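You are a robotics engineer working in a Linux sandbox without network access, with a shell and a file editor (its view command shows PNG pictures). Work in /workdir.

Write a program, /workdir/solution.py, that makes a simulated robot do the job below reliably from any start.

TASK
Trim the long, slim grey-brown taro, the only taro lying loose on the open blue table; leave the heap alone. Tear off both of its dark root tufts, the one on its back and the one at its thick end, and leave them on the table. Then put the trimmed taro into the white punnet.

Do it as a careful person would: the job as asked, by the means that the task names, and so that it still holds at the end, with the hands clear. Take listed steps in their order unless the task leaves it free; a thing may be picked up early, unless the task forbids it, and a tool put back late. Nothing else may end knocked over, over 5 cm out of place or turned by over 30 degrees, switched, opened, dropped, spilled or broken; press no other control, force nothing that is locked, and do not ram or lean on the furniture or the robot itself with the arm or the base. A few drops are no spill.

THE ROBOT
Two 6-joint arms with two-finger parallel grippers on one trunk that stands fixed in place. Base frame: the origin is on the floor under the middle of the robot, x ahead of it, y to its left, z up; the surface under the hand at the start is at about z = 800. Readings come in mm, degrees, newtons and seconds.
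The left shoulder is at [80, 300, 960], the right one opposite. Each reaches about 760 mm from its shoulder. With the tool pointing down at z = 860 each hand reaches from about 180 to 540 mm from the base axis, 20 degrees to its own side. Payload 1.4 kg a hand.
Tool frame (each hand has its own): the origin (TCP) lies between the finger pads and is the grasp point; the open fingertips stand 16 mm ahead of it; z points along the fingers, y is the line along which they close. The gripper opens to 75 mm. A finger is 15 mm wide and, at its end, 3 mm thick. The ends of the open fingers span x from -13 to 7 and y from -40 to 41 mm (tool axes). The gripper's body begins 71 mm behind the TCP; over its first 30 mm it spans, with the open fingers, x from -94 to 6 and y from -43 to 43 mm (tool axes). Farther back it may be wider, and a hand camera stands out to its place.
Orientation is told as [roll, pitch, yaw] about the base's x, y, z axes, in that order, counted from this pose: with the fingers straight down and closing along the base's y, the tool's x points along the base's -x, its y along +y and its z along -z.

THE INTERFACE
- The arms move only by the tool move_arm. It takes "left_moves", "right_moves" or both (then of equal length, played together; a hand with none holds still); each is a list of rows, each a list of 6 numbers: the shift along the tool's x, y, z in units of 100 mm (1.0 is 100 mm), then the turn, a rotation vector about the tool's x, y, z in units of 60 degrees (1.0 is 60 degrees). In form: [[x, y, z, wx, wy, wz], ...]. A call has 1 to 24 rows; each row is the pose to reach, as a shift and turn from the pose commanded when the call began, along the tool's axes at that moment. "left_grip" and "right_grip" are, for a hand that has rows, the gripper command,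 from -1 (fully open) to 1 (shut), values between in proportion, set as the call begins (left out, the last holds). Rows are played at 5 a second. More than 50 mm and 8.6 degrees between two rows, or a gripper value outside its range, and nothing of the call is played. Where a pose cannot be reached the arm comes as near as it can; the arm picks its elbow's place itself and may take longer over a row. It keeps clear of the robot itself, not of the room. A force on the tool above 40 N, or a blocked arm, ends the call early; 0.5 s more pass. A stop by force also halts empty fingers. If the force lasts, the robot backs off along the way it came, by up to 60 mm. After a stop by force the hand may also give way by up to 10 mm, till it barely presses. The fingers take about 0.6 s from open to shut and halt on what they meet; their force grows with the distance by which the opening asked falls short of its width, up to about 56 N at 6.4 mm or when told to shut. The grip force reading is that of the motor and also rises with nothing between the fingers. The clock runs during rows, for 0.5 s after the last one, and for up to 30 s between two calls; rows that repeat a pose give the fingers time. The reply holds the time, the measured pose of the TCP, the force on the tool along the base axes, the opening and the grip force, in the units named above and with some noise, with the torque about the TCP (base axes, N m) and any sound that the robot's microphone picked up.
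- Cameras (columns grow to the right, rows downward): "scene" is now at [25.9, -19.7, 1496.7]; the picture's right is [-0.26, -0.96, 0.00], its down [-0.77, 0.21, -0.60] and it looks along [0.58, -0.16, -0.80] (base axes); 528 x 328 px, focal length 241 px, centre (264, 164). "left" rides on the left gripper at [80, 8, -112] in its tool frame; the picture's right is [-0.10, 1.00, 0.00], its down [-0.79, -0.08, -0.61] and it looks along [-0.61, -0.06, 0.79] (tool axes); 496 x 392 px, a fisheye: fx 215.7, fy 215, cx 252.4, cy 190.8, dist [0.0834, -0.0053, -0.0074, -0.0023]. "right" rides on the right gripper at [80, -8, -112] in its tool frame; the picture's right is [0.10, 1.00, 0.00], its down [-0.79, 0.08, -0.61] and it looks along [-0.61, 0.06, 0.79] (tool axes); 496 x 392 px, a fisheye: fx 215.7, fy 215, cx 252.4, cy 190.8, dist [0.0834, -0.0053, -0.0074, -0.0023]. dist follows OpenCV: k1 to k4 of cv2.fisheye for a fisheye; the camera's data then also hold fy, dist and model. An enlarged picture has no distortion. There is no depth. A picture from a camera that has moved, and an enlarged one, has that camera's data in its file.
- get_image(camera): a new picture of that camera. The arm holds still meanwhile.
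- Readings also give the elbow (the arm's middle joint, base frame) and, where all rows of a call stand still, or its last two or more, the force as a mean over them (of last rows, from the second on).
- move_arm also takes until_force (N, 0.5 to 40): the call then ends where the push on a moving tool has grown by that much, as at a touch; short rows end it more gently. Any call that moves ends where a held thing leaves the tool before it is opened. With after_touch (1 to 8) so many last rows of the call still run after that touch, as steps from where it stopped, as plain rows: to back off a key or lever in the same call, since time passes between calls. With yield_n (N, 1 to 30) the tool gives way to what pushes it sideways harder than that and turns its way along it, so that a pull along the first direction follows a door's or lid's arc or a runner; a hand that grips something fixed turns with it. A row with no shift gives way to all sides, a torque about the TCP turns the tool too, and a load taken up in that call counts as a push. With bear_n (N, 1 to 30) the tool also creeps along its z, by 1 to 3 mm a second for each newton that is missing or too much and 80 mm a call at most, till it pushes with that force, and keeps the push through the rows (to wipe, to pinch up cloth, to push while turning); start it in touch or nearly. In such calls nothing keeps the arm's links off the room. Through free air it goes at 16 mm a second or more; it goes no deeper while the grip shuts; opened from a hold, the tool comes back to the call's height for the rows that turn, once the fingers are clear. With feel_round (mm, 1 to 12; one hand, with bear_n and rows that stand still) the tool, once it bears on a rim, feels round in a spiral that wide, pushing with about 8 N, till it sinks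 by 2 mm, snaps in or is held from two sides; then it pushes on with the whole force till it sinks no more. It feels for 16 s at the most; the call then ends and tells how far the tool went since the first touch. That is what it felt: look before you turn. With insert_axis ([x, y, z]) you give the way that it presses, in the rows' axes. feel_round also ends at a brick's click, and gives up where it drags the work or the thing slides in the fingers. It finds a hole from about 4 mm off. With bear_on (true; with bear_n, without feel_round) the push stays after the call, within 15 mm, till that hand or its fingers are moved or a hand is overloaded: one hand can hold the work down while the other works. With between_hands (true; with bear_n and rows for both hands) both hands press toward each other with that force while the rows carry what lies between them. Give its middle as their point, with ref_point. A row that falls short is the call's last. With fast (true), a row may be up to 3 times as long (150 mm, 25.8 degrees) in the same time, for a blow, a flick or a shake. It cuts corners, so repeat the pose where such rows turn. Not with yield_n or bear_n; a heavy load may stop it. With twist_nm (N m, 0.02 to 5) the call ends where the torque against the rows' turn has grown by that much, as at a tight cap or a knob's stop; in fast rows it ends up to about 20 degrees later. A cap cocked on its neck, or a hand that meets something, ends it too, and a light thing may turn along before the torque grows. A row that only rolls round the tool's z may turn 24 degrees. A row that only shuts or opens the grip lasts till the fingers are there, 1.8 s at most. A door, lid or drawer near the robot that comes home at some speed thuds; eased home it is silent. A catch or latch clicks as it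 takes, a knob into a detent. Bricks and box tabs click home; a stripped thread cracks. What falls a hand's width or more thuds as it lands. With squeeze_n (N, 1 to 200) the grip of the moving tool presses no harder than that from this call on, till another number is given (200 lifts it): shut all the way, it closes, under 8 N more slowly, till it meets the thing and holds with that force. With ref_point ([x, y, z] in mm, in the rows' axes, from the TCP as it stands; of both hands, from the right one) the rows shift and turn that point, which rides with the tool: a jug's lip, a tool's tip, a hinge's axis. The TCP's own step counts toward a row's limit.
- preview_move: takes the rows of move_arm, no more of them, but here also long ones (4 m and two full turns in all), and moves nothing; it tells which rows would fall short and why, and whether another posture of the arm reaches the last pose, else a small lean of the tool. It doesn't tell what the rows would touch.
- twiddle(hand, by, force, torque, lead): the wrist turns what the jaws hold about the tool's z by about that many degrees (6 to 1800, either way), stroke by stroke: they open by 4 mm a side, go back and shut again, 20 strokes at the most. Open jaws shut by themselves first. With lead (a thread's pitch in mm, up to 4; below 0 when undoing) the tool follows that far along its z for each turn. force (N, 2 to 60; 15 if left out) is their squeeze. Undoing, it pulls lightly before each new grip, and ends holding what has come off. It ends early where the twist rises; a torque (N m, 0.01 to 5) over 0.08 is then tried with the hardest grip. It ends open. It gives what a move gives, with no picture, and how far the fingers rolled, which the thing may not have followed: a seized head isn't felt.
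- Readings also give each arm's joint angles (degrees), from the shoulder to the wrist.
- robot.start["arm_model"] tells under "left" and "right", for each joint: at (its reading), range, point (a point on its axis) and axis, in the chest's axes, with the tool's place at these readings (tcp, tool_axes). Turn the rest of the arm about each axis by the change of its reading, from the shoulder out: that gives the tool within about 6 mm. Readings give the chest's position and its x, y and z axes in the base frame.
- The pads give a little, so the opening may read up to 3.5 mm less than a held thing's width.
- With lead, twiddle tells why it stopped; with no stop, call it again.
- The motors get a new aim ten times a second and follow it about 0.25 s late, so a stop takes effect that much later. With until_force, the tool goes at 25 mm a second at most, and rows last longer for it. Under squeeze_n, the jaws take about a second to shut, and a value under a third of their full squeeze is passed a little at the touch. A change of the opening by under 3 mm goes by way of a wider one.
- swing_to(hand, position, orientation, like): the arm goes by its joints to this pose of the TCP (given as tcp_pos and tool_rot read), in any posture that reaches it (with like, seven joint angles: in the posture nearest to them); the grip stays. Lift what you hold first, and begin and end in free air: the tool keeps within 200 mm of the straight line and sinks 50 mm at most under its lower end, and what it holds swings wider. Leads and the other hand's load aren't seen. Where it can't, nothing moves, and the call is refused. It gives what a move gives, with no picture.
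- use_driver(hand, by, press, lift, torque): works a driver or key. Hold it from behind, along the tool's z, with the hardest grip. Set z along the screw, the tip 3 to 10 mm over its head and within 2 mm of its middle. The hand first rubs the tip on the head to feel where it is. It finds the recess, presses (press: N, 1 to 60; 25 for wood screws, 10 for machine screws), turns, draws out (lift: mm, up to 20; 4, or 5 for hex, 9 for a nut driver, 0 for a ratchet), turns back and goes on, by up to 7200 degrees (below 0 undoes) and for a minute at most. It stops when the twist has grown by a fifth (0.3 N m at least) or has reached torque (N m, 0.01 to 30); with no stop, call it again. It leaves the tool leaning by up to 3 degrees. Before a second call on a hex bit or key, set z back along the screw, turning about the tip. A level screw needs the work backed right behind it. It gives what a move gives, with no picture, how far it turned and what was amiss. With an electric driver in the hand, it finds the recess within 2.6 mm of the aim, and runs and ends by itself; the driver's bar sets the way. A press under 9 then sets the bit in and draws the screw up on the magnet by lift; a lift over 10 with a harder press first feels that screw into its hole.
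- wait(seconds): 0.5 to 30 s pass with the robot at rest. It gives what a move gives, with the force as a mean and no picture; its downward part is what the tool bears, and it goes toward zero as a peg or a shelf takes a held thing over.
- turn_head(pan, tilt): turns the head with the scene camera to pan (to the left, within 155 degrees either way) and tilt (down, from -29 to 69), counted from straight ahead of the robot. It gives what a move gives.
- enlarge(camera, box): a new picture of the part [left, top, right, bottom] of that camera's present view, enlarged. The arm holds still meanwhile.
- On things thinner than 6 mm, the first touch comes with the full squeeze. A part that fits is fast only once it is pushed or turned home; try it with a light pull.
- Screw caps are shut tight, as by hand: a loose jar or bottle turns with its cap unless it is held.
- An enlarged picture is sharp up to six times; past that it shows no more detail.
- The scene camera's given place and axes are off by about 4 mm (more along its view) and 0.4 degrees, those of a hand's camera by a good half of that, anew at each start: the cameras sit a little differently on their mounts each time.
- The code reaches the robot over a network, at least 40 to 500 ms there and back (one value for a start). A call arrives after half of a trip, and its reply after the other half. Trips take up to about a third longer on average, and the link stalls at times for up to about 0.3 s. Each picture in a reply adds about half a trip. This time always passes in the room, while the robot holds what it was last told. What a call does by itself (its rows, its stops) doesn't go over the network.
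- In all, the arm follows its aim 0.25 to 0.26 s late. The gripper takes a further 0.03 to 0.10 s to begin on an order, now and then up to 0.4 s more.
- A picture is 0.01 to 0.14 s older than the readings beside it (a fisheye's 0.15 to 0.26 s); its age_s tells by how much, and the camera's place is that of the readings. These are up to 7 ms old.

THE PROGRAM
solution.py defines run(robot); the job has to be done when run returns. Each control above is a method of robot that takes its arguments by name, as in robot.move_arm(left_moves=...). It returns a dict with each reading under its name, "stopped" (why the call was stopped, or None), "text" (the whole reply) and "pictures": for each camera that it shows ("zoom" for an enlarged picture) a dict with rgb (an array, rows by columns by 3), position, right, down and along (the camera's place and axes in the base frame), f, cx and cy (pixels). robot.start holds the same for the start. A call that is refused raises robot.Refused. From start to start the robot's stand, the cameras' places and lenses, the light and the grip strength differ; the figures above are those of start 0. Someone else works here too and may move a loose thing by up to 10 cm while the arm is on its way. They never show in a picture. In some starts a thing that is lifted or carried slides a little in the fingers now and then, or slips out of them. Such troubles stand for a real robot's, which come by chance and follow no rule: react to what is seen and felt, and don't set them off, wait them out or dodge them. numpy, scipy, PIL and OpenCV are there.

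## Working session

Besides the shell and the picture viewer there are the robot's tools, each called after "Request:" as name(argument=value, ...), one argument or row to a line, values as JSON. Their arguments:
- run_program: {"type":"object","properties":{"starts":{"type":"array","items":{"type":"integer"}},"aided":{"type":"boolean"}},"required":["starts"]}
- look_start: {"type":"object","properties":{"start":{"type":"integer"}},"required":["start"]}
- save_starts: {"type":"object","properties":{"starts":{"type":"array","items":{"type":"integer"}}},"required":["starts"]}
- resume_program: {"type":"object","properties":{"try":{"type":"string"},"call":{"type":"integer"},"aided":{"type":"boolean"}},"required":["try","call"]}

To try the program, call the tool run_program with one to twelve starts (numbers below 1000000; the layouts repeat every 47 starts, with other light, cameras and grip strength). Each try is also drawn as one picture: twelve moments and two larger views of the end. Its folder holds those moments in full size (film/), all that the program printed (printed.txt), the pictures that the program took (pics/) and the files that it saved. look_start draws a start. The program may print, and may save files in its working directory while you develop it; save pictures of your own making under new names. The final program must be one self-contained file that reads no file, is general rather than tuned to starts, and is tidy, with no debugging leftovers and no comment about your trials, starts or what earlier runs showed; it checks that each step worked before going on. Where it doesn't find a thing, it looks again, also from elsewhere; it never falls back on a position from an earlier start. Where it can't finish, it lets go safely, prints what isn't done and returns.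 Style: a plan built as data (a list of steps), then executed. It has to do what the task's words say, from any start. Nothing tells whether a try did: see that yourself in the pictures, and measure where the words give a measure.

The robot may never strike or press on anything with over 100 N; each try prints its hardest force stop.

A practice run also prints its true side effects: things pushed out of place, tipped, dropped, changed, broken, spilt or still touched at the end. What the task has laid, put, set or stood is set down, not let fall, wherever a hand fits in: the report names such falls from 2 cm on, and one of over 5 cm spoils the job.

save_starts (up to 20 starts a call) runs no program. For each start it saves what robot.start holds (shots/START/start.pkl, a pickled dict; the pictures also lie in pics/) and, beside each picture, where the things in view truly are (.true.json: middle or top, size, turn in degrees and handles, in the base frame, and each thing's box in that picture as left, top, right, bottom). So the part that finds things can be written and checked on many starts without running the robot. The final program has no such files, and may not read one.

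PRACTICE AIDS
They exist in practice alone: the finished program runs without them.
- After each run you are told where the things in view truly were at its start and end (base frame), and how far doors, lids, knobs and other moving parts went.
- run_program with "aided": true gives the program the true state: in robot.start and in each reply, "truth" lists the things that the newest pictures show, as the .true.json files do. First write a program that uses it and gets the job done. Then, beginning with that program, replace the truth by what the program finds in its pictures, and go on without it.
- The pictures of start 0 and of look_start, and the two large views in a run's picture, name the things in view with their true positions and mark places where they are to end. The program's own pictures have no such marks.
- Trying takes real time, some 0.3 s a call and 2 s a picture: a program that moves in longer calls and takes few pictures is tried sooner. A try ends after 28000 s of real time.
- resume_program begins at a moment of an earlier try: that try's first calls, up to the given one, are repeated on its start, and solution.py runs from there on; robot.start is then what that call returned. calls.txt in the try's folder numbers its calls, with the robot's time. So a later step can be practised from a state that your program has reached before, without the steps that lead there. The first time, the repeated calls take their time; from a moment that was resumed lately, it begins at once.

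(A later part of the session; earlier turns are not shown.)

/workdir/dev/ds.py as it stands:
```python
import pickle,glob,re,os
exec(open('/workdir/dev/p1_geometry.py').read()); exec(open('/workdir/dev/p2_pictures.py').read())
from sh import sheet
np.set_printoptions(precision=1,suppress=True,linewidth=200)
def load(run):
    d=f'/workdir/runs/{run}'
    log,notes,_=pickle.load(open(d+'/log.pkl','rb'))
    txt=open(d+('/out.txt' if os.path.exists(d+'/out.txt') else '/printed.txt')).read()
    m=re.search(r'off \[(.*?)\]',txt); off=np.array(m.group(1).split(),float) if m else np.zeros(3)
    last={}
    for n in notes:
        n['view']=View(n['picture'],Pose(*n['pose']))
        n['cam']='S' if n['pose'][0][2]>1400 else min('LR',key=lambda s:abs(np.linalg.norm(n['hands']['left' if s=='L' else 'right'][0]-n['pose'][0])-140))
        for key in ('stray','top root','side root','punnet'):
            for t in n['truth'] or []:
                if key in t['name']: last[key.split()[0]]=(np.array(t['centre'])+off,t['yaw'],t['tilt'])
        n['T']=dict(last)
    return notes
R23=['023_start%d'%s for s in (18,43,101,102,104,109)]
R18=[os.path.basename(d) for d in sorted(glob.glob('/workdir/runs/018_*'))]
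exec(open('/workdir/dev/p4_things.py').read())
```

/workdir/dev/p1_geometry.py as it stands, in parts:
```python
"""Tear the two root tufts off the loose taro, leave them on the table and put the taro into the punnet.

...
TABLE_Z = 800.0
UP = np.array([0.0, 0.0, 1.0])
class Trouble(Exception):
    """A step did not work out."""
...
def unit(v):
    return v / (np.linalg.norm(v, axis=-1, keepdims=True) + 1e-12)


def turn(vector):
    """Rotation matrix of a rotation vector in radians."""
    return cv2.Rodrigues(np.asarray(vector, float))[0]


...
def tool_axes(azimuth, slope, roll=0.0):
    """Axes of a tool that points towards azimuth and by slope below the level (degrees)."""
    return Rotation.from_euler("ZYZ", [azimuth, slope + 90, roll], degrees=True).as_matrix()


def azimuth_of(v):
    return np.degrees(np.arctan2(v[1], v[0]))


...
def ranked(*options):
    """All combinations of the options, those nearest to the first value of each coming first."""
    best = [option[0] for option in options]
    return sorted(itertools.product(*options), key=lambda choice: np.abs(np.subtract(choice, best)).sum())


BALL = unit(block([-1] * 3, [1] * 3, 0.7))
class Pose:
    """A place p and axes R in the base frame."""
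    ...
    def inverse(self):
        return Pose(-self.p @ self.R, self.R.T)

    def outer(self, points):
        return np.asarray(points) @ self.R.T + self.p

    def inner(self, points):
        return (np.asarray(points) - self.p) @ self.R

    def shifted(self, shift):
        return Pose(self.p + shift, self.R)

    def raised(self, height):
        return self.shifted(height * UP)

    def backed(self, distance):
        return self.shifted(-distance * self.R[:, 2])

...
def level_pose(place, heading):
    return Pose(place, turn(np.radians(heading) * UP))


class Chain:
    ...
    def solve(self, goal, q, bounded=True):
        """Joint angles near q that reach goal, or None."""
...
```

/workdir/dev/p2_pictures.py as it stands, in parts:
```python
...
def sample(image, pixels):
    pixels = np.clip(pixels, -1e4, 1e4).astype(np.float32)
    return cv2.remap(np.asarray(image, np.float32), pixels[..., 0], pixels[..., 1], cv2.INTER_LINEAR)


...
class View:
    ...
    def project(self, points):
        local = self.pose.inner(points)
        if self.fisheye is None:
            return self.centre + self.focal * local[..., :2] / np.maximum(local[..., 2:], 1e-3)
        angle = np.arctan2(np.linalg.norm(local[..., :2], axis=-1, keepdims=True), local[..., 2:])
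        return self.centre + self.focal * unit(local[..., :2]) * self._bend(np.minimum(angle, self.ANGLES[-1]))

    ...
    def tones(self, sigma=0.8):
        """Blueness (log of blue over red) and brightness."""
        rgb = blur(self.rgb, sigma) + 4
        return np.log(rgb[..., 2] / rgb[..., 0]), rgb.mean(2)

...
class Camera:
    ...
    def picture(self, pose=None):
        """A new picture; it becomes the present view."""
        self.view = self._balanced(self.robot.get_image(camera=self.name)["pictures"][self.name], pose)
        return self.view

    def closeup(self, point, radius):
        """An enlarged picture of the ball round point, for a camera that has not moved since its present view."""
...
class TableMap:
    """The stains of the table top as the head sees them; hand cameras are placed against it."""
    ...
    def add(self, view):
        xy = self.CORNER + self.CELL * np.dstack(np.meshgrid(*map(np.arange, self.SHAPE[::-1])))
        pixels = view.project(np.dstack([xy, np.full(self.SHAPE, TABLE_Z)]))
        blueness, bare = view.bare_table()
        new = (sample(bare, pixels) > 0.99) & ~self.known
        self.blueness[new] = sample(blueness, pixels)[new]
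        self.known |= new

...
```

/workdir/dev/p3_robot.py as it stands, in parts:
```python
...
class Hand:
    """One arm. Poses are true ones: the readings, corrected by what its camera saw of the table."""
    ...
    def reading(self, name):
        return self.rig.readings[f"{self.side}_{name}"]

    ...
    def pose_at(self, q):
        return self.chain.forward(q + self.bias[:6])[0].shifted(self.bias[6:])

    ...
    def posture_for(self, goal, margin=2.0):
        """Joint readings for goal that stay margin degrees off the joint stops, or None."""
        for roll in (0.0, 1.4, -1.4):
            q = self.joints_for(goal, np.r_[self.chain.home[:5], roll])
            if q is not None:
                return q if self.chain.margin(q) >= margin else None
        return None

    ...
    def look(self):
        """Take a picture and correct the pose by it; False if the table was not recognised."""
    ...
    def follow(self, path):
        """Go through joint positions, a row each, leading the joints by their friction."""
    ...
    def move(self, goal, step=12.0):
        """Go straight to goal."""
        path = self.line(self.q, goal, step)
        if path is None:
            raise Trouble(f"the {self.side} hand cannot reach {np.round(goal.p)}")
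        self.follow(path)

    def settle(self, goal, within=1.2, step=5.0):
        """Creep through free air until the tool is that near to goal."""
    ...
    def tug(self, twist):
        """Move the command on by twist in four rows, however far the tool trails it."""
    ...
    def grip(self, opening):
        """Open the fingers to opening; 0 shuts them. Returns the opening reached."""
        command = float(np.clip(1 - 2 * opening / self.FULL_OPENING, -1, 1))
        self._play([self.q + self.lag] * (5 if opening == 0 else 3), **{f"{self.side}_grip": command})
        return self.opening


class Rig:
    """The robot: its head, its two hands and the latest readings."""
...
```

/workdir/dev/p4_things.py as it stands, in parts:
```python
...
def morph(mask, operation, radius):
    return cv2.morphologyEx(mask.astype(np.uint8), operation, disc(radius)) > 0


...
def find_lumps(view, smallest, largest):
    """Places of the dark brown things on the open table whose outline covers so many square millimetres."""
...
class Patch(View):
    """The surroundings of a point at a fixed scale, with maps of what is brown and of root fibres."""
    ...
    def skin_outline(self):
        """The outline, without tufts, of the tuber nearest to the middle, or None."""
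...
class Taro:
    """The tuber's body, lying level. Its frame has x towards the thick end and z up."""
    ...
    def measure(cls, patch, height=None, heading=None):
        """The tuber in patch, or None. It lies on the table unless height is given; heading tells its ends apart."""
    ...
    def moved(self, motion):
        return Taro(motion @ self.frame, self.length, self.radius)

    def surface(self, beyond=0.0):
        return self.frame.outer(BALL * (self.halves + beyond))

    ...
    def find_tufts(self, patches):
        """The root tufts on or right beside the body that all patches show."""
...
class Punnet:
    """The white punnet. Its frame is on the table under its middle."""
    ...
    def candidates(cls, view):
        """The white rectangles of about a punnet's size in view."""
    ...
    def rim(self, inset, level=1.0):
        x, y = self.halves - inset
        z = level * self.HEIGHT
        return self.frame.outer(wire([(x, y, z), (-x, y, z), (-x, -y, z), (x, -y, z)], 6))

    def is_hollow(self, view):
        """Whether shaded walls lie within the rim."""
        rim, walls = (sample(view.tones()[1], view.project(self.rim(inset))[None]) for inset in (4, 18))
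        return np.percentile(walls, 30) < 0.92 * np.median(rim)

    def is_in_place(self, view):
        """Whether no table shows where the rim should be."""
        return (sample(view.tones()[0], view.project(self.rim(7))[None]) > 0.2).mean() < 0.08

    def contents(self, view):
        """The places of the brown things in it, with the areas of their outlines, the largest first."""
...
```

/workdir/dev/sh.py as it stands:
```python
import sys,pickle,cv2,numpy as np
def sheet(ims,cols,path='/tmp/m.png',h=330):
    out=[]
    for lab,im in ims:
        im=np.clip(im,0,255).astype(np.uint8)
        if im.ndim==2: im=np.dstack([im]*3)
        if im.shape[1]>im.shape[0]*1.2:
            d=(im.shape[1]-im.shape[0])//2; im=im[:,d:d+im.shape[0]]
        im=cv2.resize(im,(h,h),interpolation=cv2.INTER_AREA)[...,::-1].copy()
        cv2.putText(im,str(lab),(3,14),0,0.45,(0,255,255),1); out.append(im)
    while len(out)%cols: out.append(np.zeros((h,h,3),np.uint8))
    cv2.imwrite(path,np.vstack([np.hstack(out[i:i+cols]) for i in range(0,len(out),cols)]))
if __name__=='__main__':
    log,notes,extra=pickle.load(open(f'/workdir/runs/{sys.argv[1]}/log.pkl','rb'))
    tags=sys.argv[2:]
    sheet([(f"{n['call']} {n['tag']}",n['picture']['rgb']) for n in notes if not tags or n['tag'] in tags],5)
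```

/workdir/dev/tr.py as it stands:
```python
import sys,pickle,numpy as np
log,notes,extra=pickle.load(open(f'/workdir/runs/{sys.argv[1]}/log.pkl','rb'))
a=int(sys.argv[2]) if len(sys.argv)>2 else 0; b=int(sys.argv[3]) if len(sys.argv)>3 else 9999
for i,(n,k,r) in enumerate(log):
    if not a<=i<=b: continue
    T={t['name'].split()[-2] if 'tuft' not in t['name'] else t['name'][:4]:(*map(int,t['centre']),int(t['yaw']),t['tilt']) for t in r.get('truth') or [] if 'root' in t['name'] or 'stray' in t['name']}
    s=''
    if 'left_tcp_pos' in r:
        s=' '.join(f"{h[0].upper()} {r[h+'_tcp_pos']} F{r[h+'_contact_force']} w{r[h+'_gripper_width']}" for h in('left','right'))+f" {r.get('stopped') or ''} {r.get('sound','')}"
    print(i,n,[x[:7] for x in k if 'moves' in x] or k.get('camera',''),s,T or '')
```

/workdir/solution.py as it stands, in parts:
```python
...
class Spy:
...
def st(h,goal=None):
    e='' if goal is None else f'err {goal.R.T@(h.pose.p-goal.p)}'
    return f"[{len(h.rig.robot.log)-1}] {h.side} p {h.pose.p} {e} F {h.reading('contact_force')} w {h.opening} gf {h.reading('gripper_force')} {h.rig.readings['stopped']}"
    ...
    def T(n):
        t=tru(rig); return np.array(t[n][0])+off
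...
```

```bash
cd /workdir/dev; python3 - <<'E'
s=open('p4_things.py').read()
s=s.replace('''        return (sample(view.tones()[0], view.project(self.rim(7))[None]) > 0.2).mean() < 0.08
''','''        blueness, brightness = (sample(tone, view.project(self.rim(7))[None]) for tone in view.tones())
        return ((blueness > 0.2) & (brightness > 90)).mean() < 0.1
''')
open('p4_things.py','w').write(s)
s=open('p2_pictures.py').read()
if not s.endswith('\n\n\n'): s=s.rstrip('\n')+'\n\n\n'
open('p2_pictures.py','w').write(s)
s=open('p1_geometry.py').read()
open('p1_geometry.py','w').write(s.rstrip('\n')+'\n\n\n')
E
cat > p5_space.py <<'E'
# ------------------------------------------------------------------ grasps and ways

Load = namedtuple("Load", "points rest")  # its shape in the tool frame, and a tool pose that sets it on the table
Pinch = namedtuple("Pinch", "pose pull")

PINCH_OPENING = 40.0
TUFT_RADIUS = 15.0


def holding_grasps(taro):
    """From the thin end with the camera above the taro, which leaves its back and thick end free."""
    for swerve in (0, -6, 6, -12, 12):
        yield taro.frame @ Pose((-9.5, 0, 3.3), tool_axes(swerve - 1.5, 56, 180))


def carrying_grasps(taro, slopes, rolls=(0,), swerves=(0, -12, 12, -24, 24)):
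    """Across the middle, from either end."""
    for slope, swerve in ranked(slopes, swerves):
        for end, roll in itertools.product((180, 0), rolls):
            yield (taro.frame @ Pose((0, 0, 0.5), tool_axes(end + swerve, slope, roll))).backed(4)


def pinches(taro, tuft):
    """Ways to get the pads round the root of a tuft and to pull it off, the best first."""
    if tuft.kind == "back":
        lean = np.degrees(np.arctan2(-tuft.normal[1], tuft.normal[2]))
        frame = taro.frame @ Pose(tuft.local, turn([np.radians(lean), 0, 0]))
        for slope, swerve, upright, depth in ranked((27, 36, 48), (0, -8, 8, -18, 18), (0, 14, 28), (7, 9)):
            axes = turn([-np.radians(np.clip(lean, -upright, upright)), 0, 0]) @ tool_axes(180 + swerve, slope)
            yield Pinch((frame @ Pose((2.6, 0, 1.6), axes)).backed(depth), frame.R @ unit(np.array([0.15, 0, 1])))
    else:
        frame = taro.frame @ level_pose(tuft.local, azimuth_of(tuft.normal) - 5)
        for slope, swerve in ranked((40, 33, 50, 62), (0, -6, 6, -12, 12, -20, 20)):
            pose = frame @ Pose((5.9, 0, 0), tool_axes(180 + swerve, slope)) @ Pose((7, 0, -8), np.eye(3))
            yield Pinch(pose, unit(-pose.R[:, 2] * (1, 1, 0.3)))


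class Workspace:
    """What lies on the table, and moves that keep clear of it."""

    CELL = 5.0

    def __init__(self, rig):
        self.rig = rig
        self.taro = self.punnet = self.distances = None
        self.loose_tufts = []

    def chart(self, view):
        """Note how far each place is from the table's edge and from things other than the taro."""
        xy = TableMap.CORNER + self.CELL * np.dstack(np.meshgrid(np.arange(140), np.arange(220)))
        pixels = view.project(np.dstack([xy, np.full(xy.shape[:2], TABLE_Z)]))
        bare = sample(view.tones()[0], pixels) > 0.15
        if self.taro:
            bare |= np.linalg.norm(xy - self.taro.centre[:2], axis=-1) < self.taro.length
        bare = morph(morph(bare, cv2.MORPH_OPEN, 1), cv2.MORPH_CLOSE, 3)
        self.distances = self.CELL * cv2.distanceTransform(bare.astype(np.uint8), cv2.DIST_L2, 5)

    def room(self, place):
        """The radius of bare table round place."""
        charted = sample(self.distances, (place[None, None, :2] - TableMap.CORNER) / self.CELL).item()
        return min([charted] + [np.linalg.norm((place - tuft)[:2]) - TUFT_RADIUS for tuft in self.loose_tufts])

    def gauge(self, hand, opening=None, other_pose=None, spare=0.0, also=()):
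        """A function that tells by how much hand at a pose is clear of the table, the things and the other hand."""
        other, shape = self.rig.other(hand), hand.shape(opening)
        obstacles = [(cKDTree((other_pose or other.pose).outer(other.shape())), 2.0)]
        if self.punnet:
            obstacles.append((cKDTree(self.punnet.walls), 10.0 + spare))
        if self.loose_tufts:
            obstacles.append((cKDTree(self.loose_tufts), TUFT_RADIUS + 4 + spare))
        obstacles += [(cKDTree(points), 0.0) for points in also]

        def clearance(pose):
            points = pose.outer(shape)
            gaps = [tree.query(points, distance_upper_bound=60)[0].min() - margin for tree, margin in obstacles]
            return min(points[:, 2].min() - TABLE_Z, *gaps)
        return clearance

    @staticmethod
    def can_approach(hand, pose, clearance, margin=2.0):
        """Whether hand can reach pose along its fingers without touching anything."""
        return (all(clearance(pose.backed(distance)) > 0 for distance in (0, 25, 60))
                and all(hand.posture_for(pose.backed(distance), margin) is not None for distance in (0, 60)))

    def first_approachable(self, hand, poses, opening=None):
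        clearance = self.gauge(hand, opening)
        return next((pose for pose in poses if self.can_approach(hand, pose, clearance)), None)

    def travel(self, hand, goal, step=25.0):
        """Go to goal by the lowest way that is clear."""
        lying = self.taro and not any(h.load for h in self.rig.hands if h is hand)
        clearance = self.gauge(hand, also=[self.taro.surface(14)] if lying else [])
        start = hand.pose
        needed = min(10, clearance(start), clearance(goal)) - 3
        for lift, way in itertools.product((None, 0, 30, 70, 120), (hand.line, hand.sweep)):
            top = max(start.p[2], goal.p[2]) + (lift or 0)
            stops = [] if lift is None else [pose.raised(top - pose.p[2]) for pose in (start, goal)]
            path = [hand.q]
            for stop in stops + [goal]:
                leg = way(path[-1], stop, step)
                if leg is None or min(clearance(hand.pose_at(q)) for q in leg) < needed:
                    break
                path += leg
            else:
                return hand.follow(path[1:])
        raise Trouble(f"the {hand.side} hand has no clear way to {np.round(goal.p)}")


E
cat > p6_job.py <<'E'
# ------------------------------------------------------------------ the job

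class Job:
    """The steps of the job. Each checks its outcome and raises Trouble if it has not worked."""

    def __init__(self, robot):
        self.rig = Rig(robot)
        self.head, self.left, self.right = self.rig.head, self.rig.left, self.rig.right
        self.space = Workspace(self.rig)
        self.tufts = []
        self.trimmed = self.packed = False
        self.grasp_width = 0.0

    @property
    def taro(self):
        return self.space.taro

    # Looking

    def cameras(self):
        """Cameras with a fresh view of the table, each from another place than the one before."""
        self.head.picture()
        yield self.head
        for hand in self.rig.hands:
            self.space.travel(hand, hand.home.shifted((-70, 90 * hand.outward, 70)))
        self.head.picture()
        yield self.head
        for hand in self.rig.hands:
            self.space.travel(hand, Pose((380, 140 * hand.outward, 960), tool_axes(0, 85)))
            hand.look()
            yield hand.camera
            self.park(hand)

    def find_punnet(self, camera):
        for rough in sorted(Punnet.candidates(camera.view), key=lambda punnet: np.linalg.norm(punnet.centre)):
            view = camera.closeup(rough.centre + 25 * UP, 140)
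            for punnet in Punnet.candidates(view):
                if punnet.is_hollow(view):
                    return punnet
        return None

    def find_taro(self, camera):
        last = self.taro.centre if self.taro else np.zeros(3)
        for place in sorted(find_lumps(camera.view, 750, 4500), key=lambda lump: np.linalg.norm(lump - last)):
            taro = Taro.measure(Patch.take(camera, place))
            if taro:
                return taro
        return None

    def note_loose_tufts(self):
        self.space.loose_tufts += find_lumps(self.head.closeup((480, -50, TABLE_Z), 330), 180, 900)

    def survey(self):
        """With both hands empty and out of the way, find the punnet and the taro and chart the table."""
        self.withdraw()
        punnet = taro = None
        for camera in self.cameras():
            punnet, taro = punnet or self.find_punnet(camera), taro or self.find_taro(camera)
            self.space.punnet = punnet or self.space.punnet
            self.packed = bool(self.trimmed and punnet and not taro and self.punnet_holds_taro())
            if punnet and (taro or self.packed):
                break
        else:
            raise Trouble(f"the {'taro' if punnet else 'punnet'} is nowhere to be seen")
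        self.space.taro, self.space.loose_tufts = taro, []
        self.withdraw()
        self.space.chart(self.head.picture())
        self.note_loose_tufts()
        if not self.rig.map.known.any():
            for x, y, radius in ((470, 170, 140), (470, -60, 140), (*punnet.centre[:2], 190), (520, 50, 320)):
                self.rig.map.add(self.head.closeup((x, y, TABLE_Z), radius))
            for hand in self.rig.hands:
                hand.look()

    def take_bearings(self, hand):
        """Correct the hand's pose by the table, from a little higher up if it is not recognised from here."""
        if not hand.look():
            pose = hand.pose
            hand.move(pose.raised(30))
            if not hand.look():
                raise Trouble(f"the {hand.side} camera does not recognise the table")
            hand.move(pose)

    def resight(self, hand):
        """Make sure that the taro still lies ahead of hand, and measure it anew if the camera is above it."""
        patch = Patch.take(hand.camera, self.taro.centre)
        outline = patch.skin_outline()
        if outline is None or np.linalg.norm((outline.min(0) + outline.max(0)) / 2 - patch.centre) > 10 * patch.SCALE:
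            raise Trouble("the taro is not where it was")
        if patch.pose.R[2, 2] < -0.9:
            self.space.taro = Taro.measure(patch) or self.taro

    def examine(self):
        """Measure the taro in the left hand and the tufts on it."""
        self.check_grip(self.left)
        self.left.look()
        expected = self.left.pose.outer(self.left.load.points.mean(0))
        above = Patch.take(self.left.camera, expected)
        taro = Taro.measure(above, expected[2], azimuth_of(self.left.pose.R[:, 2]))
        if taro is None or np.linalg.norm(taro.centre - expected) > 15:
            raise Trouble("the taro has slid in the left hand")
        self.space.taro = taro
        self.tufts = taro.find_tufts([above, Patch.take(self.head, taro.centre)])

    def punnet_holds_taro(self):
        view = self.head.closeup(self.space.punnet.centre + 25 * UP, 130)
        return any(area > 750 for _, area in self.space.punnet.contents(view))

    # Taking and letting go

    def park(self, hand):
        if np.linalg.norm(hand.pose.p - hand.home.p) > 40:
            self.space.travel(hand, hand.home)

    def check_grip(self, hand):
        if hand.opening < 0.7 * self.grasp_width:
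            hand.load = None
            raise Trouble(f"the taro has slipped out of the {hand.side} hand")

    def take(self, hand, choose):
        """Close in on the taro and grip it; choose gives the grasp for the taro as last seen."""
        def grasp():
            pose = choose(self.taro)
            if pose is None:
                raise Trouble(f"the {hand.side} hand cannot get at the taro")
            return pose

        self.space.travel(hand, grasp().backed(60).raised(15))
        self.take_bearings(hand)
        self.resight(hand)
        hand.settle(grasp().backed(45), within=2, step=12)
        hand.look()
        self.resight(hand)
        pose = grasp()
        hand.settle(pose, step=6)
        hand.look()
        hand.settle(pose)
        self.grasp_width = hand.grip(0)
        if not -12 < self.grasp_width - 2 * self.taro.radius < 12:
            raise Trouble(f"the {hand.side} hand has missed the taro")
        hand.load = Load(pose.inner(self.taro.surface()), hand.pose)

    def carry(self, hand, goal, lift=12.0):
        """Lift the taro a little and set it on the table again with the tool at goal."""
        hand.move(hand.pose.raised(lift), 5)
        self.space.travel(hand, goal.raised(lift), 12)
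        hand.look()
        self.check_grip(hand)
        hand.settle(goal.raised(lift), within=3)
        hand.move(goal, 4)
        hand.load = hand.load._replace(rest=goal)

    def let_go(self, hand, opening=Hand.FULL_OPENING):
        """Set down whatever hand holds, open it and draw it back."""
        if hand.load and hand.opening > 5:
            rest = hand.load.rest
            if np.linalg.norm(hand.pose.p - rest.p) > 15:
                self.space.travel(hand, rest.raised(15), 15)
            hand.move(rest, 4)
        hand.load = None
        if hand.opening < opening - 5:
            hand.grip(opening)
        if hand.pose.p[2] < TABLE_Z + 65:
            hand.move(hand.pose.backed(25).raised(35), 8)

    def withdraw(self):
        """Leave both hands open, empty and parked."""
        for hand in (self.right, self.left):
            self.let_go(hand, min(Hand.FULL_OPENING, max(PINCH_OPENING, hand.opening + 22)))
            self.park(hand)
            if hand.opening < Hand.FULL_OPENING - 2:
                hand.grip(Hand.FULL_OPENING)

    def spots(self, taro, headings):
        """Motions that take taro to a bare place in front of the robot, the smallest first."""
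        goals = [level_pose((x, y, taro.centre[2]), heading)
                 for x, y, heading in itertools.product(range(320, 541, 20), range(30, 191, 40), headings)]
        goals = [goal for goal in goals if self.space.room(goal.p) > 75]
        goals.sort(key=lambda goal: np.linalg.norm(goal.p - taro.centre) + 4 * abs(azimuth_of(goal.R[:, 0]) - headings[0]))
        return [goal @ taro.frame.inverse() for goal in goals]

    def fetch(self, choose):
        """Move the taro, with either hand, until choose finds a grasp for it."""
        for _ in range(3):
            if choose(self.taro):
                return
            hand, grasp, motion = self.plan_fetch(choose)
            offset, goal = self.taro.frame.inverse() @ grasp, motion @ grasp
            self.take(hand, lambda taro: taro.frame @ offset)
            self.carry(hand, goal)
            self.survey()
        raise Trouble("the taro stays out of reach")

    def plan_fetch(self, choose):
        raise Trouble("no fetch")

    # Trimming

    def holding_grasp(self, taro):
        return self.space.first_approachable(self.left, holding_grasps(taro))

    def hold(self):
        self.fetch(self.holding_grasp)
        self.take(self.left, self.holding_grasp)
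        self.examine()

    def tuft(self, kind):
        return next((tuft for tuft in self.tufts if tuft.kind == kind), None)

    def choose_pinch(self, tuft, motion=None, best=None, spare=0.0):
        """The first of the best pinches that the right hand can make once the taro has been given motion."""
        motion = motion or Pose(np.zeros(3), np.eye(3))
        clearance = self.space.gauge(self.right, PINCH_OPENING, motion @ self.left.pose, spare)
        for pinch in itertools.islice(pinches(self.taro.moved(motion), tuft), best):
            if self.space.can_approach(self.right, pinch.pose, clearance, 2 + spare / 2):
                return pinch
        return None

    def shift_held(self, suits, lift=12.0):
        """Carry the held taro to the nearest spot for whose motion suits is true; False if there is none."""
        rest = self.left.pose.raised(self.left.load.rest.p[2] - self.left.pose.p[2])
        for motion in self.spots(self.taro, (-108, -100, -116)):
            goal = motion @ rest
            if self.left.posture_for(goal, 8) is not None and suits(motion):
                self.carry(self.left, goal, lift)
                self.examine()
                return True
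        return False

    def present(self, kind):
        """Have the taro where the right hand can pinch the tuft of that kind well."""
        tuft = self.tuft(kind)
        if tuft is None:
            return
        for best in (6, None):
            if self.choose_pinch(tuft, best=best, spare=8):
                return
            if self.shift_held(lambda motion: self.choose_pinch(tuft, motion, best, spare=14)):
                return
        raise Trouble(f"the {kind} tuft cannot be reached")

    def tear(self, kind):
        """Pinch the tuft of that kind, pull it off with a twist and lay it on the table."""
        tuft, hand = self.tuft(kind), self.right
        if tuft is None:
            return
        pinch = self.choose_pinch(tuft)
        if pinch is None:
            raise Trouble(f"the {kind} tuft cannot be reached")
        hand.grip(PINCH_OPENING)
        self.space.travel(hand, pinch.pose.backed(65).raised(15))
        self.take_bearings(hand)
        hand.settle(pinch.pose.backed(28), within=2, step=12)
        hand.look()
        hand.settle(pinch.pose, step=4)
        hand.look()
        hand.settle(pinch.pose, within=1)
        hand.grip(0)
        attached = self.left.pose.inner(hand.pose.p)
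        for stage in range(7):
            stopped = hand.tug(np.r_[12 * pinch.pull, np.radians(8 * (stage < 4)) * pinch.pose.R[:, 2]])
            if stopped or np.linalg.norm(self.left.pose.inner(hand.pose.p) - attached) > 16:
                break
        else:
            raise Trouble(f"the {kind} tuft does not come off")
        hand.move(hand.pose.shifted(-35 * unit(pinch.pose.R[:, 2] * (1, 1, 0)) + 8 * UP), 10)
        self.lay_aside()

    def lay_aside(self):
        """Lay the tuft in the right hand on a bare part of the table, away from the work."""
        hand = self.right
        places = [np.array([x, y, TABLE_Z + 25]) for x, y in itertools.product(range(300, 501, 20), range(-260, 1, 20))]
        places = [place for place in places if np.linalg.norm(place - self.taro.centre) > 170 and self.space.room(place) > 55]
        places.sort(key=lambda place: np.linalg.norm(place - hand.pose.p) + place[0] / 2)
        clearance = self.space.gauge(hand, PINCH_OPENING, spare=10)
        poses = (Pose(place, tool_axes(azimuth, 50)) for place in places for azimuth in (60, 30))
        rest = next((pose for pose in poses if self.space.can_approach(hand, pose, clearance)), None)
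        if rest is None:
            raise Trouble("there is no room for the tuft")
        hand.load = Load((0, 0, 6) + TUFT_RADIUS * BALL, rest) if hand.opening > 5 else None
        self.space.travel(hand, rest.raised(25), 15)
        if hand.load:
            hand.look()
            self.let_go(hand, PINCH_OPENING + 5)
            self.space.loose_tufts.append(np.r_[rest.p[:2], TABLE_Z + 10])

    def confirm(self, kind):
        """See that the tuft of that kind is gone."""
        if self.tuft(kind) is None:
            return
        before = len(self.tufts)
        self.left.move(self.left.load.rest, 4)
        self.examine()
        if len(self.tufts) >= before:
            # What lies loose beside the taro stays behind when the taro is lifted away.
            centre = self.taro.centre
            self.shift_held(lambda motion: np.linalg.norm(motion.outer(centre) - centre) > 55, lift=25)
        self.note_loose_tufts()
        if len(self.tufts) >= before:
            raise Trouble(f"the {kind} tuft is still on the taro")

    def release(self):
        """Leave the taro on the table and see from above that it is bare."""
        if self.tufts:
            raise Trouble("the taro is not bare yet")
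        self.let_go(self.left, 70)
        self.left.look()
        above = Patch.take(self.left.camera, self.taro.centre)
        taro = Taro.measure(above)
        if taro is None:
            raise Trouble("the taro has rolled away")
        self.space.taro = taro
        if taro.find_tufts([above]):
            raise Trouble("the taro is not bare yet")
        self.trimmed = True
        self.park(self.left)

    # Packing

    def packing_grasp(self, taro):
        return self.space.first_approachable(self.right, carrying_grasps(taro, (45, 38, 55)), Hand.FULL_OPENING)

    def pick_up(self):
        self.fetch(self.packing_grasp)
        self.right.grip(Hand.FULL_OPENING)
        self.take(self.right, self.packing_grasp)

    def choose_placing(self):
        """A tool pose that sets the taro on the floor of the punnet."""
        hand, punnet = self.right, self.space.punnet
        held_at = np.degrees(np.arcsin(-hand.load.rest.R[2, 2]))
        bearing = azimuth_of(punnet.centre - hand.chain.points[0])
        clearance = self.space.gauge(hand, self.grasp_width + 22)
        for swerve, tip, nearer in ranked((0, 10, -10, 22, -22, 40), (-3, 5, -12, 14), (0, 15)):
            axes = tool_axes(bearing + swerve, held_at + tip)
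            points = hand.load.points @ axes.T
            middle = punnet.centre - nearer * unit(axes[:, 2] * (1, 1, 0)) - points.mean(0) * (1, 1, 0)
            pose = Pose(middle + (punnet.FLOOR + 1.5 - points[:, 2].min()) * UP, axes)
            if all(clearance(pose.raised(z)) > 0 and hand.posture_for(pose.raised(z)) is not None for z in (0, 35, 70)):
                return pose
        raise Trouble("the right hand cannot reach into the punnet")

    def pack(self):
        """Carry the taro over the rim and set it down in the punnet."""
        hand = self.right
        self.check_grip(hand)
        self.space.travel(hand, hand.load.rest.raised(15), 8)
        self.head.picture()
        punnet = self.space.punnet = self.find_punnet(self.head) or self.space.punnet
        pose = self.choose_placing()
        over = pose.raised(punnet.HEIGHT + 11)
        for stop in (over.shifted(-130 * unit(pose.R[:, 2] * (1, 1, 0))), over):
            self.space.travel(hand, stop, 20)
            hand.look()
            self.check_grip(hand)
            if not punnet.is_in_place(self.head.closeup(punnet.centre + 25 * UP, 130)):
                raise Trouble("the punnet is not where it was")
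        hand.settle(over, within=2)
        hand.move(pose, 5)
        hand.load, self.space.taro = None, None
        hand.grip(self.grasp_width + 20)
        hand.move(over.raised(10), 10)

    def verify(self):
        self.withdraw()
        self.head.picture()
        self.space.punnet = self.find_punnet(self.head) or self.space.punnet
        if not self.punnet_holds_taro():
            raise Trouble("the taro is not in the punnet")
        self.space.loose_tufts = []
        self.note_loose_tufts()
        print(f"The trimmed taro is in the punnet; tufts seen on the table: {len(self.space.loose_tufts)} of 2.")


# ------------------------------------------------------------------ the plan

# A step is left out once the job has reached the state named by unless; after trouble the plan resumes at back_to.
Step = namedtuple("Step", "name action arguments unless back_to", defaults=((), None, "survey the table"))

PLAN = [
    Step("survey the table", Job.survey),
    Step("hold the taro", Job.hold, unless="trimmed"),
    Step("present the back tuft", Job.present, ["back"], "trimmed"),
    Step("tear off the back tuft", Job.tear, ["back"], "trimmed"),
    Step("check the back", Job.confirm, ["back"], "trimmed"),
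    Step("present the end tuft", Job.present, ["end"], "trimmed"),
    Step("tear off the end tuft", Job.tear, ["end"], "trimmed"),
    Step("check the thick end", Job.confirm, ["end"], "trimmed"),
    Step("let go of the taro", Job.release, unless="trimmed"),
    Step("pick the taro up", Job.pick_up, unless="packed"),
    Step("put the taro into the punnet", Job.pack, unless="packed"),
    Step("check the result", Job.verify),
]
MOST_SETBACKS = 10


def run(robot):
    job, names = Job(robot), [step.name for step in PLAN]
    index = setbacks = 0
    while index < len(PLAN):
        step = PLAN[index]
        try:
            if not (step.unless and getattr(job, step.unless)):
                step.action(job, *step.arguments)
            index += 1
        except (Trouble, robot.Refused) as trouble:
            print(f"Could not {step.name}: {trouble}.")
            setbacks += 1
            if setbacks > MOST_SETBACKS:
                return
            index = names.index(step.back_to)
E
cat > dbg.py <<'E'


# ---- development harness
import pickle, time, traceback, builtins
np.set_printoptions(precision=1,suppress=True,linewidth=220)
_out=open('out.txt','w')
def log(*a): builtins.print(*a,file=_out,flush=True)
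def print(*a): builtins.print(*a); log('>>',*a)
class Spy:
    def __init__(s,robot):
        s._r=robot; s.start=robot.start; s.Refused=robot.Refused; s.log=[('start',{},robot.start)]; s.notes=[]; s.T={}; s.job=None; s.tag=''
    def __getattr__(s,name):
        f=getattr(s._r,name)
        def g(**kw):
            r=f(**kw); s.log.append((name,kw,{a:b for a,b in r.items() if a!='pictures'}))
            for t in r.get('truth') or []:
                for k in ('stray','top root','side root','punnet'):
                    if k in t['name']: s.T[k.split()[0]]=(*map(int,t['centre']),int(t['yaw']),t['tilt'])
            if r.get('heard') or r.get('stopped'): log(f'   [{len(s.log)-1}]',r.get('heard') or '',r.get('stopped') or '')
            return r
        return g
SPY=None
def _wrap(cls,name,after=None,before=None):
    f=getattr(cls,name)
    def g(self,*a,**k):
        if before: before(self,*a,**k)
        r=f(self,*a,**k)
        if after: after(self,r,*a,**k)
        return r
    setattr(cls,name,g)
def _n(): return f'   [{len(SPY.log)-1}]'
def _keep(cam,view,*a):
    J=SPY.job
    SPY.notes.append(dict(tag=SPY.tag+' '+cam.name[0],call=len(SPY.log)-1,picture={**view.picture,'rgb':np.clip(view.rgb,0,255).astype(np.uint8)},pose=(view.pose.p,view.pose.R),hands={h.side:(h.pose.p,h.pose.R,h.opening) for h in J.rig.hands} if J else None,truth=SPY.log[-1][2].get('truth')))
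def _ang(R): return np.array([azimuth_of(R[:,2]),np.degrees(np.arcsin(-R[2,2]))])
_wrap(Camera,'closeup',_keep)
_wrap(Job,'__init__',lambda s,r,*a: setattr(SPY,'job',s))
_wrap(Hand,'look',lambda s,r: r or log(_n(),s.side,'LOOK FAILED',s.pose.p))
_wrap(Hand,'calibrate',lambda s,r: log(_n(),s.side,'calib',s.calibrated,s.mount.p))
_wrap(Hand,'grip',lambda s,r,o: log(_n(),s.side,'grip',round(o),'->',r,s.pose.p,_ang(s.pose.R)))
_wrap(Hand,'tug',lambda s,r,t: log(_n(),'tug',s.opening,s.pose.p,s.reading('contact_force')))
_wrap(Job,'examine',lambda s,r: log(_n(),'taro',s.taro.centre,round(s.taro.heading),'L',s.left.pose.p,_ang(s.left.pose.R),s.left.opening,[(t.kind,t.local) for t in s.tufts]))
_wrap(Job,'carry',before=lambda s,h,g,*a,**k: log(_n(),'carry',h.side,g.p,_ang(g.R)))
_wrap(Job,'note_loose_tufts',lambda s,r: log(_n(),'loose',np.round(s.space.loose_tufts).tolist()))
_wrap(Job,'choose_pinch',lambda s,r,t,*a,**k: (a or k) or log(_n(),'pinch',r and (r.pose.p,_ang(r.pose.R),[np.allclose(p.pose.p,r.pose.p) and np.allclose(p.pose.R,r.pose.R) for p in pinches(s.taro,t)].index(True))))
def _step(st):
    def act(job,*a):
        SPY.tag=st.name[:14]; t=time.process_time(); log(f'== {st.name} [{len(SPY.log)-1}]',SPY.T or '')
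        st.action(job,*a)
        if time.process_time()-t>8: log('   cpu',round(time.process_time()-t))
    return st._replace(action=act)
PLAN=[_step(s) for s in PLAN]
_run=run
def run(robot):
    global SPY
    SPY=Spy(robot)
    try: _run(SPY)
    except Exception: log(traceback.format_exc()); builtins.print(traceback.format_exc()[-400:])
    finally: log('END',SPY.T); pickle.dump((SPY.log,SPY.notes,None),open('log.pkl','wb'))
E
cat > build.sh <<'E'
#!/bin/sh
cd /workdir/dev; cat p1_geometry.py p2_pictures.py p3_robot.py p4_things.py p5_space.py p6_job.py "$@" > ../solution.py; python3 -m py_compile ../solution.py; rm -rf ../__pycache__
E
chmod +x build.sh; ./build.sh dbg.py
```

```text
(no output)
```

Request:
run_program(
  starts=[101],
  aided=true,
)

```text
start 101: the program ran to its end; ended at 585 s after 433 calls; force stops 0; side effects: long taro is still touched; picture: runs/024_start101/film.png
truly, at the start (base frame, mm): slim grey stray taro middle [457.0, 76.0, 817.0], turned -90.0 degrees; punnet middle [585.0, -130.0, 827.0], turned -90.0 degrees; right work glove middle [420.0, -446.0, 804.0], turned -94.0 degrees; mud cake middle [523.0, 463.0, 804.0], turned -80.0 degrees; top root tuft middle [458.0, 74.0, 845.0], turned -90.0 degrees; left work glove middle [604.0, -445.0, 804.0], turned -87.0 degrees; side root tuft middle [469.0, 41.0, 823.0], turned -90.0 degrees; mud cake middle [417.0, 594.0, 805.0], turned -105.0 degrees; scrubbing brush middle [747.0, 291.0, 842.0], turned -15.0 degrees; hand brush middle [770.0, -410.0, 839.0], turned -86.0 degrees; muddy taro middle [804.0, 480.0, 818.0], turned -50.0 degrees
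truly, at the end (base frame, mm): slim grey stray taro middle [469.0, 124.0, 822.0], turned -110.0 degrees; punnet middle [585.0, -130.0, 827.0], turned -90.0 degrees; side root tuft middle [446.0, -72.0, 806.0], turned 131.0 degrees; top root tuft middle [342.0, -81.0, 807.0], turned -82.0 degrees; mud cake middle [417.0, 594.0, 805.0], turned -105.0 degrees; scrubbing brush middle [747.0, 291.0, 842.0], turned -15.0 degrees; kitchen scale tare button middle [894.0, 75.0, 819.0], slid to -0.0 (shut 0.0, open 2.0); muddy taro middle [804.0, 480.0, 818.0], turned -50.0 degrees
truly, parts that move: kitchen scale tare button slides from 0 (shut) to 2 (open) mm: -0 at the start, -0 to -0 on the way, -0 at the end
Could not put the taro into the punnet: the right hand cannot reach into the punnet.
Could not put the taro into the punnet: the right hand cannot reach into the punnet.
Could not put the taro into the punnet: the right hand cannot reach into the punnet.
Could not put the taro into the punnet: the right hand cannot reach into the punnet.
Could not put the taro into the punnet: the right hand cannot reach into the punnet.
Could not put the taro into the punnet: the right hand cannot reach into the punnet.
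Could not put the taro into the punnet: the right hand cannot reach into the punnet.
Could not put the taro into the punnet: the right hand cannot reach into the punnet.
Could not put the taro into the punnet: the right hand cannot reach into the punnet.
Could not put the taro into the punnet: the right hand cannot reach into the punnet.
Could not put the taro into the punnet: the right hand cannot reach into the punnet.
```

```bash
cd /workdir; head -60 runs/024_start101/out.txt | cut -c1-230
```

```text
== survey the table [4] {'stray': (457, 76, 817, -90, 17), 'punnet': (585, -130, 827, -90, 0), 'top': (458, 74, 845, -90, 17), 'side': (469, 41, 823, -90, 17)}
   [9] loose []
   [15] left calib True [  79.3    6.3 -108.1]
   [17] right calib True [  81.8   -8.5 -114. ]
== hold the taro [17] {'stray': (457, 76, 817, -90, 17), 'punnet': (585, -130, 827, -90, 0), 'top': (458, 74, 845, -90, 17), 'side': (469, 41, 823, -90, 17)}
   [30] left grip 0 -> 35.1 [462.4  74.6 823.1] [-92.9  56.1]
   [33] taro [461.1  65.8 818.8] -95 L [462.1  74.3 822.1] [-93.   56.2] 35.1 [('back', array([-4.2, -0.9, 23.8])), ('end', array([26.3, 13. ,  2.9]))]
== present the back tuft [33] {'stray': (456, 76, 817, -90, 17), 'punnet': (585, -130, 827, -90, 0), 'top': (457, 74, 845, -90, 17), 'side': (467, 41, 823, -90, 17)}
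== tear off the back tuft [33] {'stray': (456, 76, 817, -90, 17), 'punnet': (585, -130, 827, -90, 0), 'top': (457, 74, 845, -90, 17), 'side': (467, 41, 823, -90, 17)}
   [33] pinch (array([459.7,  61.3, 847.4]), array([83.9, 27. ]), 0)
   [34] right grip 40 -> 40.0 [ 399.1 -311.2  889.6] [-36.   88.2]
   [41] pop 
   [41] right grip 0 -> 19.6 [461.   60.4 847.1] [83.5 27.1]
   [42] tug 19.6 [458.3  59.2 849.9] [-4.1, -1.8, -1.6]
   [43] tug 19.6 [456.1  56.7 856.4] [-5.7, -3.4, -1.0]
   [44] tug 19.6 [451.3  54.8 862.5] [-1.7, -1.1, -3.5]
   [50] right grip 45 -> 45.5 [358.2 -80.5 823.3] [60.4 50.4]
== check the back [51] {'stray': (457, 76, 820, -89, 18), 'punnet': (585, -130, 827, -90, 0), 'top': (342, -81, 807, -82, 0), 'side': (469, 41, 826, -89, 18)}
   [55] taro [463.8  65.8 819.7] -95 L [464.7  74.3 823.1] [-91.7  56.6] 35.1 [('end', array([26.6, 13.2,  2.3]))]
   [56] loose [[360.0, -80.0, 810.0]]
== present the end tuft [56] {'stray': (459, 76, 818, -90, 16), 'punnet': (585, -130, 827, -90, 0), 'top': (342, -81, 807, -82, 0), 'side': (469, 41, 823, -90, 16)}
   [56] carry left [442.8  78.1 823.1] [-104.6   56.6]
   [65] taro [441.1  70.3 818.5] -108 L [443.6  78.4 821.9] [-104.    56.5] 35.1 [('end', array([26.5, 12.6,  3.8]))]
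== tear off the end tuft [65] {'stray': (437, 80, 817, -103, 16), 'punnet': (585, -130, 827, -90, 0), 'top': (342, -81, 807, -82, 0), 'side': (440, 44, 823, -103, 16)}
   [65] pinch (array([448.4,  25.1, 822.1]), array([102.7,  40. ]), 0)
   [66] right grip 40 -> 40.3 [351.3 -95.2 879.1] [60.6 50.3]
   [83] pop 
   [83] right grip 0 -> 20.7 [448.6  26.  822.1] [102.6  39.8]
   [84] tug 20.7 [451.7  16.9 829.2] [-3.7, -0.9, 0.5]
   [85] tug 20.7 [455.2   5.8 836.4] [-1.6, -0.2, 0.7]
   [91] right grip 45 -> 44.8 [440.6 -99.3 824.7] [60.2 49.7]
== check the thick end [92] {'stray': (438, 80, 817, -103, 17), 'punnet': (585, -130, 827, -90, 0), 'top': (342, -81, 807, -82, 0), 'side': (446, -72, 806, 131, 92)}
   [96] taro [440.6  71.8 818.4] -107 L [443.4  79.8 821.8] [-104.5   56.4] 35.1 []
   [97] loose [[360.0, -80.0, 810.0], [440.0, -100.0, 810.0], [660.0, -538.0, 812.0]]
== let go of the taro [97] {'stray': (437, 81, 817, -103, 17), 'punnet': (585, -130, 827, -90, 0), 'top': (342, -81, 807, -82, 0), 'side': (446, -72, 806, 131, 92)}
   [99] left grip 70 -> 70.3 [443.3  77.2 821.8] [-104.6   56.8]
== pick the taro up [103] {'stray': (434, 80, 817, -105, 17), 'punnet': (585, -130, 827, -90, 0), 'top': (342, -81, 807, -82, 0), 'side': (446, -72, 806, 131, 92)}
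   [104] right grip 75 -> 74.7 [ 433.1 -114.1  878.9] [60.3 49.8]
   [118] right grip 0 -> 36.6 [436.6  68.3 823.8] [71.9 45.2]
== put the taro into the punnet [118] {'stray': (434, 80, 817, -106, 17), 'punnet': (585, -130, 827, -90, 0), 'top': (342, -81, 807, -82, 0), 'side': (446, -72, 806, 131, 92)}
>> Could not put the taro into the punnet: the right hand cannot reach into the punnet.
== survey the table [121] {'stray': (430, 77, 823, -105, 17), 'punnet': (585, -130, 827, -90, 0), 'top': (342, -81, 807, -82, 0), 'side': (446, -72, 806, 131, 92)}
   [123] right grip 59 -> 58.5 [440.5  72.3 833.5] [71.1 43.9]
   [126] right grip 75 -> 75.1 [ 392.4 -300.   883. ] [-137.6   89.2]
   [127] left grip 75 -> 75.1 [397.9 304.9 884. ] [63.4 88.3]
   [132] loose []
== pick the taro up [132] {'stray': (441, 84, 817, -103, 17), 'punnet': (585, -130, 827, -90, 0), 'top': (342, -81, 807, -82, 0), 'side': (446, -72, 806, 131, 92)}
   [133] right grip 75 -> 75.1 [ 392.6 -300.1  883. ] [-137.6   89.2]
   [144] right grip 0 -> 37.4 [444.8  72.6 820.8] [80.9 45.3]
== put the taro into the punnet [144] {'stray': (442, 84, 817, -103, 17), 'punnet': (585, -130, 827, -90, 0), 'top': (342, -81, 807, -82, 0), 'side': (446, -72, 806, 131, 92)}
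>> Could not put the taro into the punnet: the right hand cannot reach into the punnet.
== survey the table [147] {'stray': (439, 81, 823, -103, 18), 'punnet': (585, -130, 827, -90, 0), 'top': (342, -81, 807, -82, 0), 'side': (446, -72, 806, 131, 92)}
   [149] right grip 59 -> 59.2 [444.8  73.4 826.1] [80.3 44.7]
   [152] right grip 75 -> 75.1 [ 393.8 -301.3  883.4] [-141.2   89.1]
   [157] loose []
== pick the taro up [157] {'stray': (444, 87, 817, -104, 17), 'punnet': (585, -130, 827, -90, 0), 'top': (342, -81, 807, -82, 0), 'side': (446, -72, 806, 131, 92)}
   [158] right grip 75 -> 75.1 [ 394.  -301.3  883.4] [-141.2   89.1]
   [177] right grip 0 -> 37.4 [447.8  74.5 821.2] [79.7 45. ]
== put the taro into the punnet [177] {'stray': (445, 87, 817, -103, 17), 'punnet': (585, -130, 827, -90, 0), 'top': (342, -81, 807, -82, 0), 'side': (446, -72, 806, 131, 92)}
>> Could not put the taro into the punnet: the right hand cannot reach into the punnet.
```

```bash
cd /workdir; python3 dev/tr.py 024_start101 117 124 | cut -c1-260; cd dev; cat > sim.py <<'E'
# offline stand-ins for planning tests
from ds import *
for f in ('p3_robot.py','p5_space.py','p6_job.py'): exec(open('/workdir/dev/'+f).read())
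from types import SimpleNamespace as NS
def mkjob(run='024_start101'):
    log,notes,_=pickle.load(open(f'/workdir/runs/{run}/log.pkl','rb'))
    start=log[0][2]
    class R:
        def __init__(s): s.start=start
        def turn_head(s,**k): pass
        def get_image(s,camera): return start
    J=Job(R()); return J,log,notes
E
cat > e10.py <<'E'
from sim import *
J,log,notes=mkjob()
h=J.right
for px,py in ((585,-130),(685,-80),(635,-30)):
  for az,sl in ((18,42),(22,42),(18,50),(18,33),(40,42)):
    print(px,py,az,sl,end=': ')
    for z in (827,862,897):
        g=Pose((px,py,z),tool_axes(az,sl)); q=h.posture_for(g,-99); q2=h.chain.solve(g,h.chain.home,bounded=False)
        print(q is not None,np.degrees(q2),end=' ')
    print()
ims=[n['picture']['rgb'][...,::-1] for n in notes if n['call'] in (97,132)]
cv2.imwrite('/tmp/m.png',cv2.resize(np.hstack(ims),None,fx=1.5,fy=1.5))
E
python3 e10.py
```

```text
117 move_arm ['right_m'] L [394.3, 309.0, 881.3] F[2.8, -0.7, -0.2] w70.3 R [431.9, 75.6, 824.0] F[-4.2, -1.3, -1.8] w74.7   {'stray': (434, 80, 817, -105, 17), 'side': (446, -72, 806, 131, 92), 'top ': (342, -81, 807, -82, 0)}
118 move_arm ['right_m'] L [394.2, 309.1, 881.3] F[3.3, -0.1, -1.1] w70.3 R [432.0, 75.6, 824.3] F[0.0, 1.4, 0.0] w36.6   {'stray': (434, 80, 817, -106, 17), 'side': (446, -72, 806, 131, 92), 'top ': (342, -81, 807, -82, 0)}
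119 move_arm ['right_m'] L [394.2, 309.1, 881.4] F[2.7, -0.3, -0.1] w70.3 R [428.9, 72.3, 831.2] F[1.5, 2.3, -2.2] w36.6   {'stray': (430, 77, 823, -105, 18), 'side': (446, -72, 806, 131, 92), 'top ': (342, -81, 807, -82, 0)}
120 get_image scene  {'stray': (430, 77, 823, -105, 18), 'side': (446, -72, 806, 131, 92), 'top ': (342, -81, 807, -82, 0)}
121 enlarge scene  {'stray': (430, 77, 823, -105, 17), 'side': (446, -72, 806, 131, 92), 'top ': (342, -81, 807, -82, 0)}
122 move_arm ['right_m'] L [394.2, 309.4, 881.5] F[2.4, 0.6, -0.3] w70.3 R [436.3, 79.9, 834.2] F[0.9, 0.2, 2.4] w36.6   {'stray': (439, 84, 828, -106, 15), 'side': (446, -72, 806, 131, 92), 'top ': (342, -81, 807, -82, 0)}
123 move_arm ['right_m'] L [394.2, 309.4, 881.5] F[2.4, -0.8, 0.4] w70.3 R [435.9, 79.6, 833.9] F[-2.1, -2.1, 1.4] w58.5   {'stray': (441, 84, 817, -103, 17), 'side': (446, -72, 806, 131, 92), 'top ': (342, -81, 807, -82, 0)}
124 move_arm ['right_m'] L [394.1, 309.4, 881.5] F[2.2, -1.1, -0.4] w70.3 R [426.4, 59.6, 878.3] F[2.4, 3.4, -3.5] w58.5   {'stray': (441, 84, 817, -103, 17), 'side': (446, -72, 806, 131, 92), 'top ': (342, -81, 807, -82, 0)}
585 -130 18 42: True [17.9 40.8 96.5 -5.3 90.  -0. ] True [17.9 36.9 94.1  1.  90.  -0. ] True [17.9 33.8 90.6  7.6 90.  -0. ] 
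585 -130 22 42: True [17.1 40.8 96.4 -5.1 86.4 -3.3] True [17.1 37.  94.   1.1 86.4 -3.3] True [17.1 33.8 90.5  7.8 86.4 -3.3] 
585 -130 18 50: True [17.9 44.2 85.4 10.4 90.  -0. ] True [17.9 41.1 82.3 16.6 90.  -0. ] True [17.9 38.8 77.9 23.3 90.  -0. ] 
585 -130 18 33: True [ 17.9  39.3 106.6 -22.9  90.   -0. ] True [ 17.9  34.6 105.  -16.6  90.   -0. ] True [ 17.9  30.5 102.4  -9.9  90.   -0. ] 
585 -130 40 42: True [ 13.6  42.5  92.6   0.   70.7 -18.4] True [ 13.6  38.8  90.1   6.2  70.7 -18.4] True [ 13.6  35.9  86.5  12.8  70.7 -18.4] 
685 -80 18 42: True [19.6 67.8 45.  19.3 91.2  1.1] True [19.6 66.2 40.1 25.7 91.2  1.1] True [19.6 66.8 31.  34.2 91.2  1.1] 
685 -80 22 42: True [19.  67.8 44.9 19.3 87.8 -2. ] True [19.  66.2 40.  25.8 87.8 -2. ] True [19.  66.9 30.8 34.3 87.8 -2. ] 
685 -80 18 50: False [19.6 79.3 18.7 40.  91.   1.2] False [19.6 66.9 36.  36.  91.   1.2] False [19.6 63.3 36.  39.4 91.   1.2] 
685 -80 18 33: True [19.7 60.9 64.5 -2.5 91.4  0.9] True [19.7 57.7 62.5  2.8 91.4  0.9] True [19.7 55.3 58.9  8.8 91.4  0.9] 
685 -80 40 42: True [ 16.1  72.   36.   26.6  72.5 -16.5] True [ 16.1  71.9  28.3  34.4  72.5 -16.5] False [ 16.1  72.9  18.6  42.6  72.5 -16.4] 
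635 -30 18 42: True [26.4 59.  62.  11.2 96.2  5.6] True [26.4 56.5 58.8 17.1 96.2  5.6] True [26.4 54.9 53.7 23.7 96.2  5.6] 
635 -30 22 42: True [25.7 58.8 62.5 10.7 92.8  2.5] True [25.7 56.2 59.3 16.6 92.8  2.5] True [25.7 54.6 54.3 23.2 92.8  2.5] 
635 -30 18 50: True [26.1 67.6 40.9 31.7 95.2  6.2] True [26.1 67.3 33.7 39.4 95.2  6.2] False [26.1 73.2 13.7 53.1 95.2  6.2] 
635 -30 18 33: True [26.7 54.8 76.7 -8.1 97.3  4.8] True [26.7 51.1 74.9 -2.7 97.3  4.8] True [26.7 48.2 71.8  3.3 97.3  4.8] 
635 -30 40 42: True [ 22.6  60.   59.9  13.4  77.2 -11.8] True [ 22.6  57.5  56.5  19.3  77.2 -11.8] True [ 22.6  56.1  51.1  26.1  77.2 -11.8] 
```

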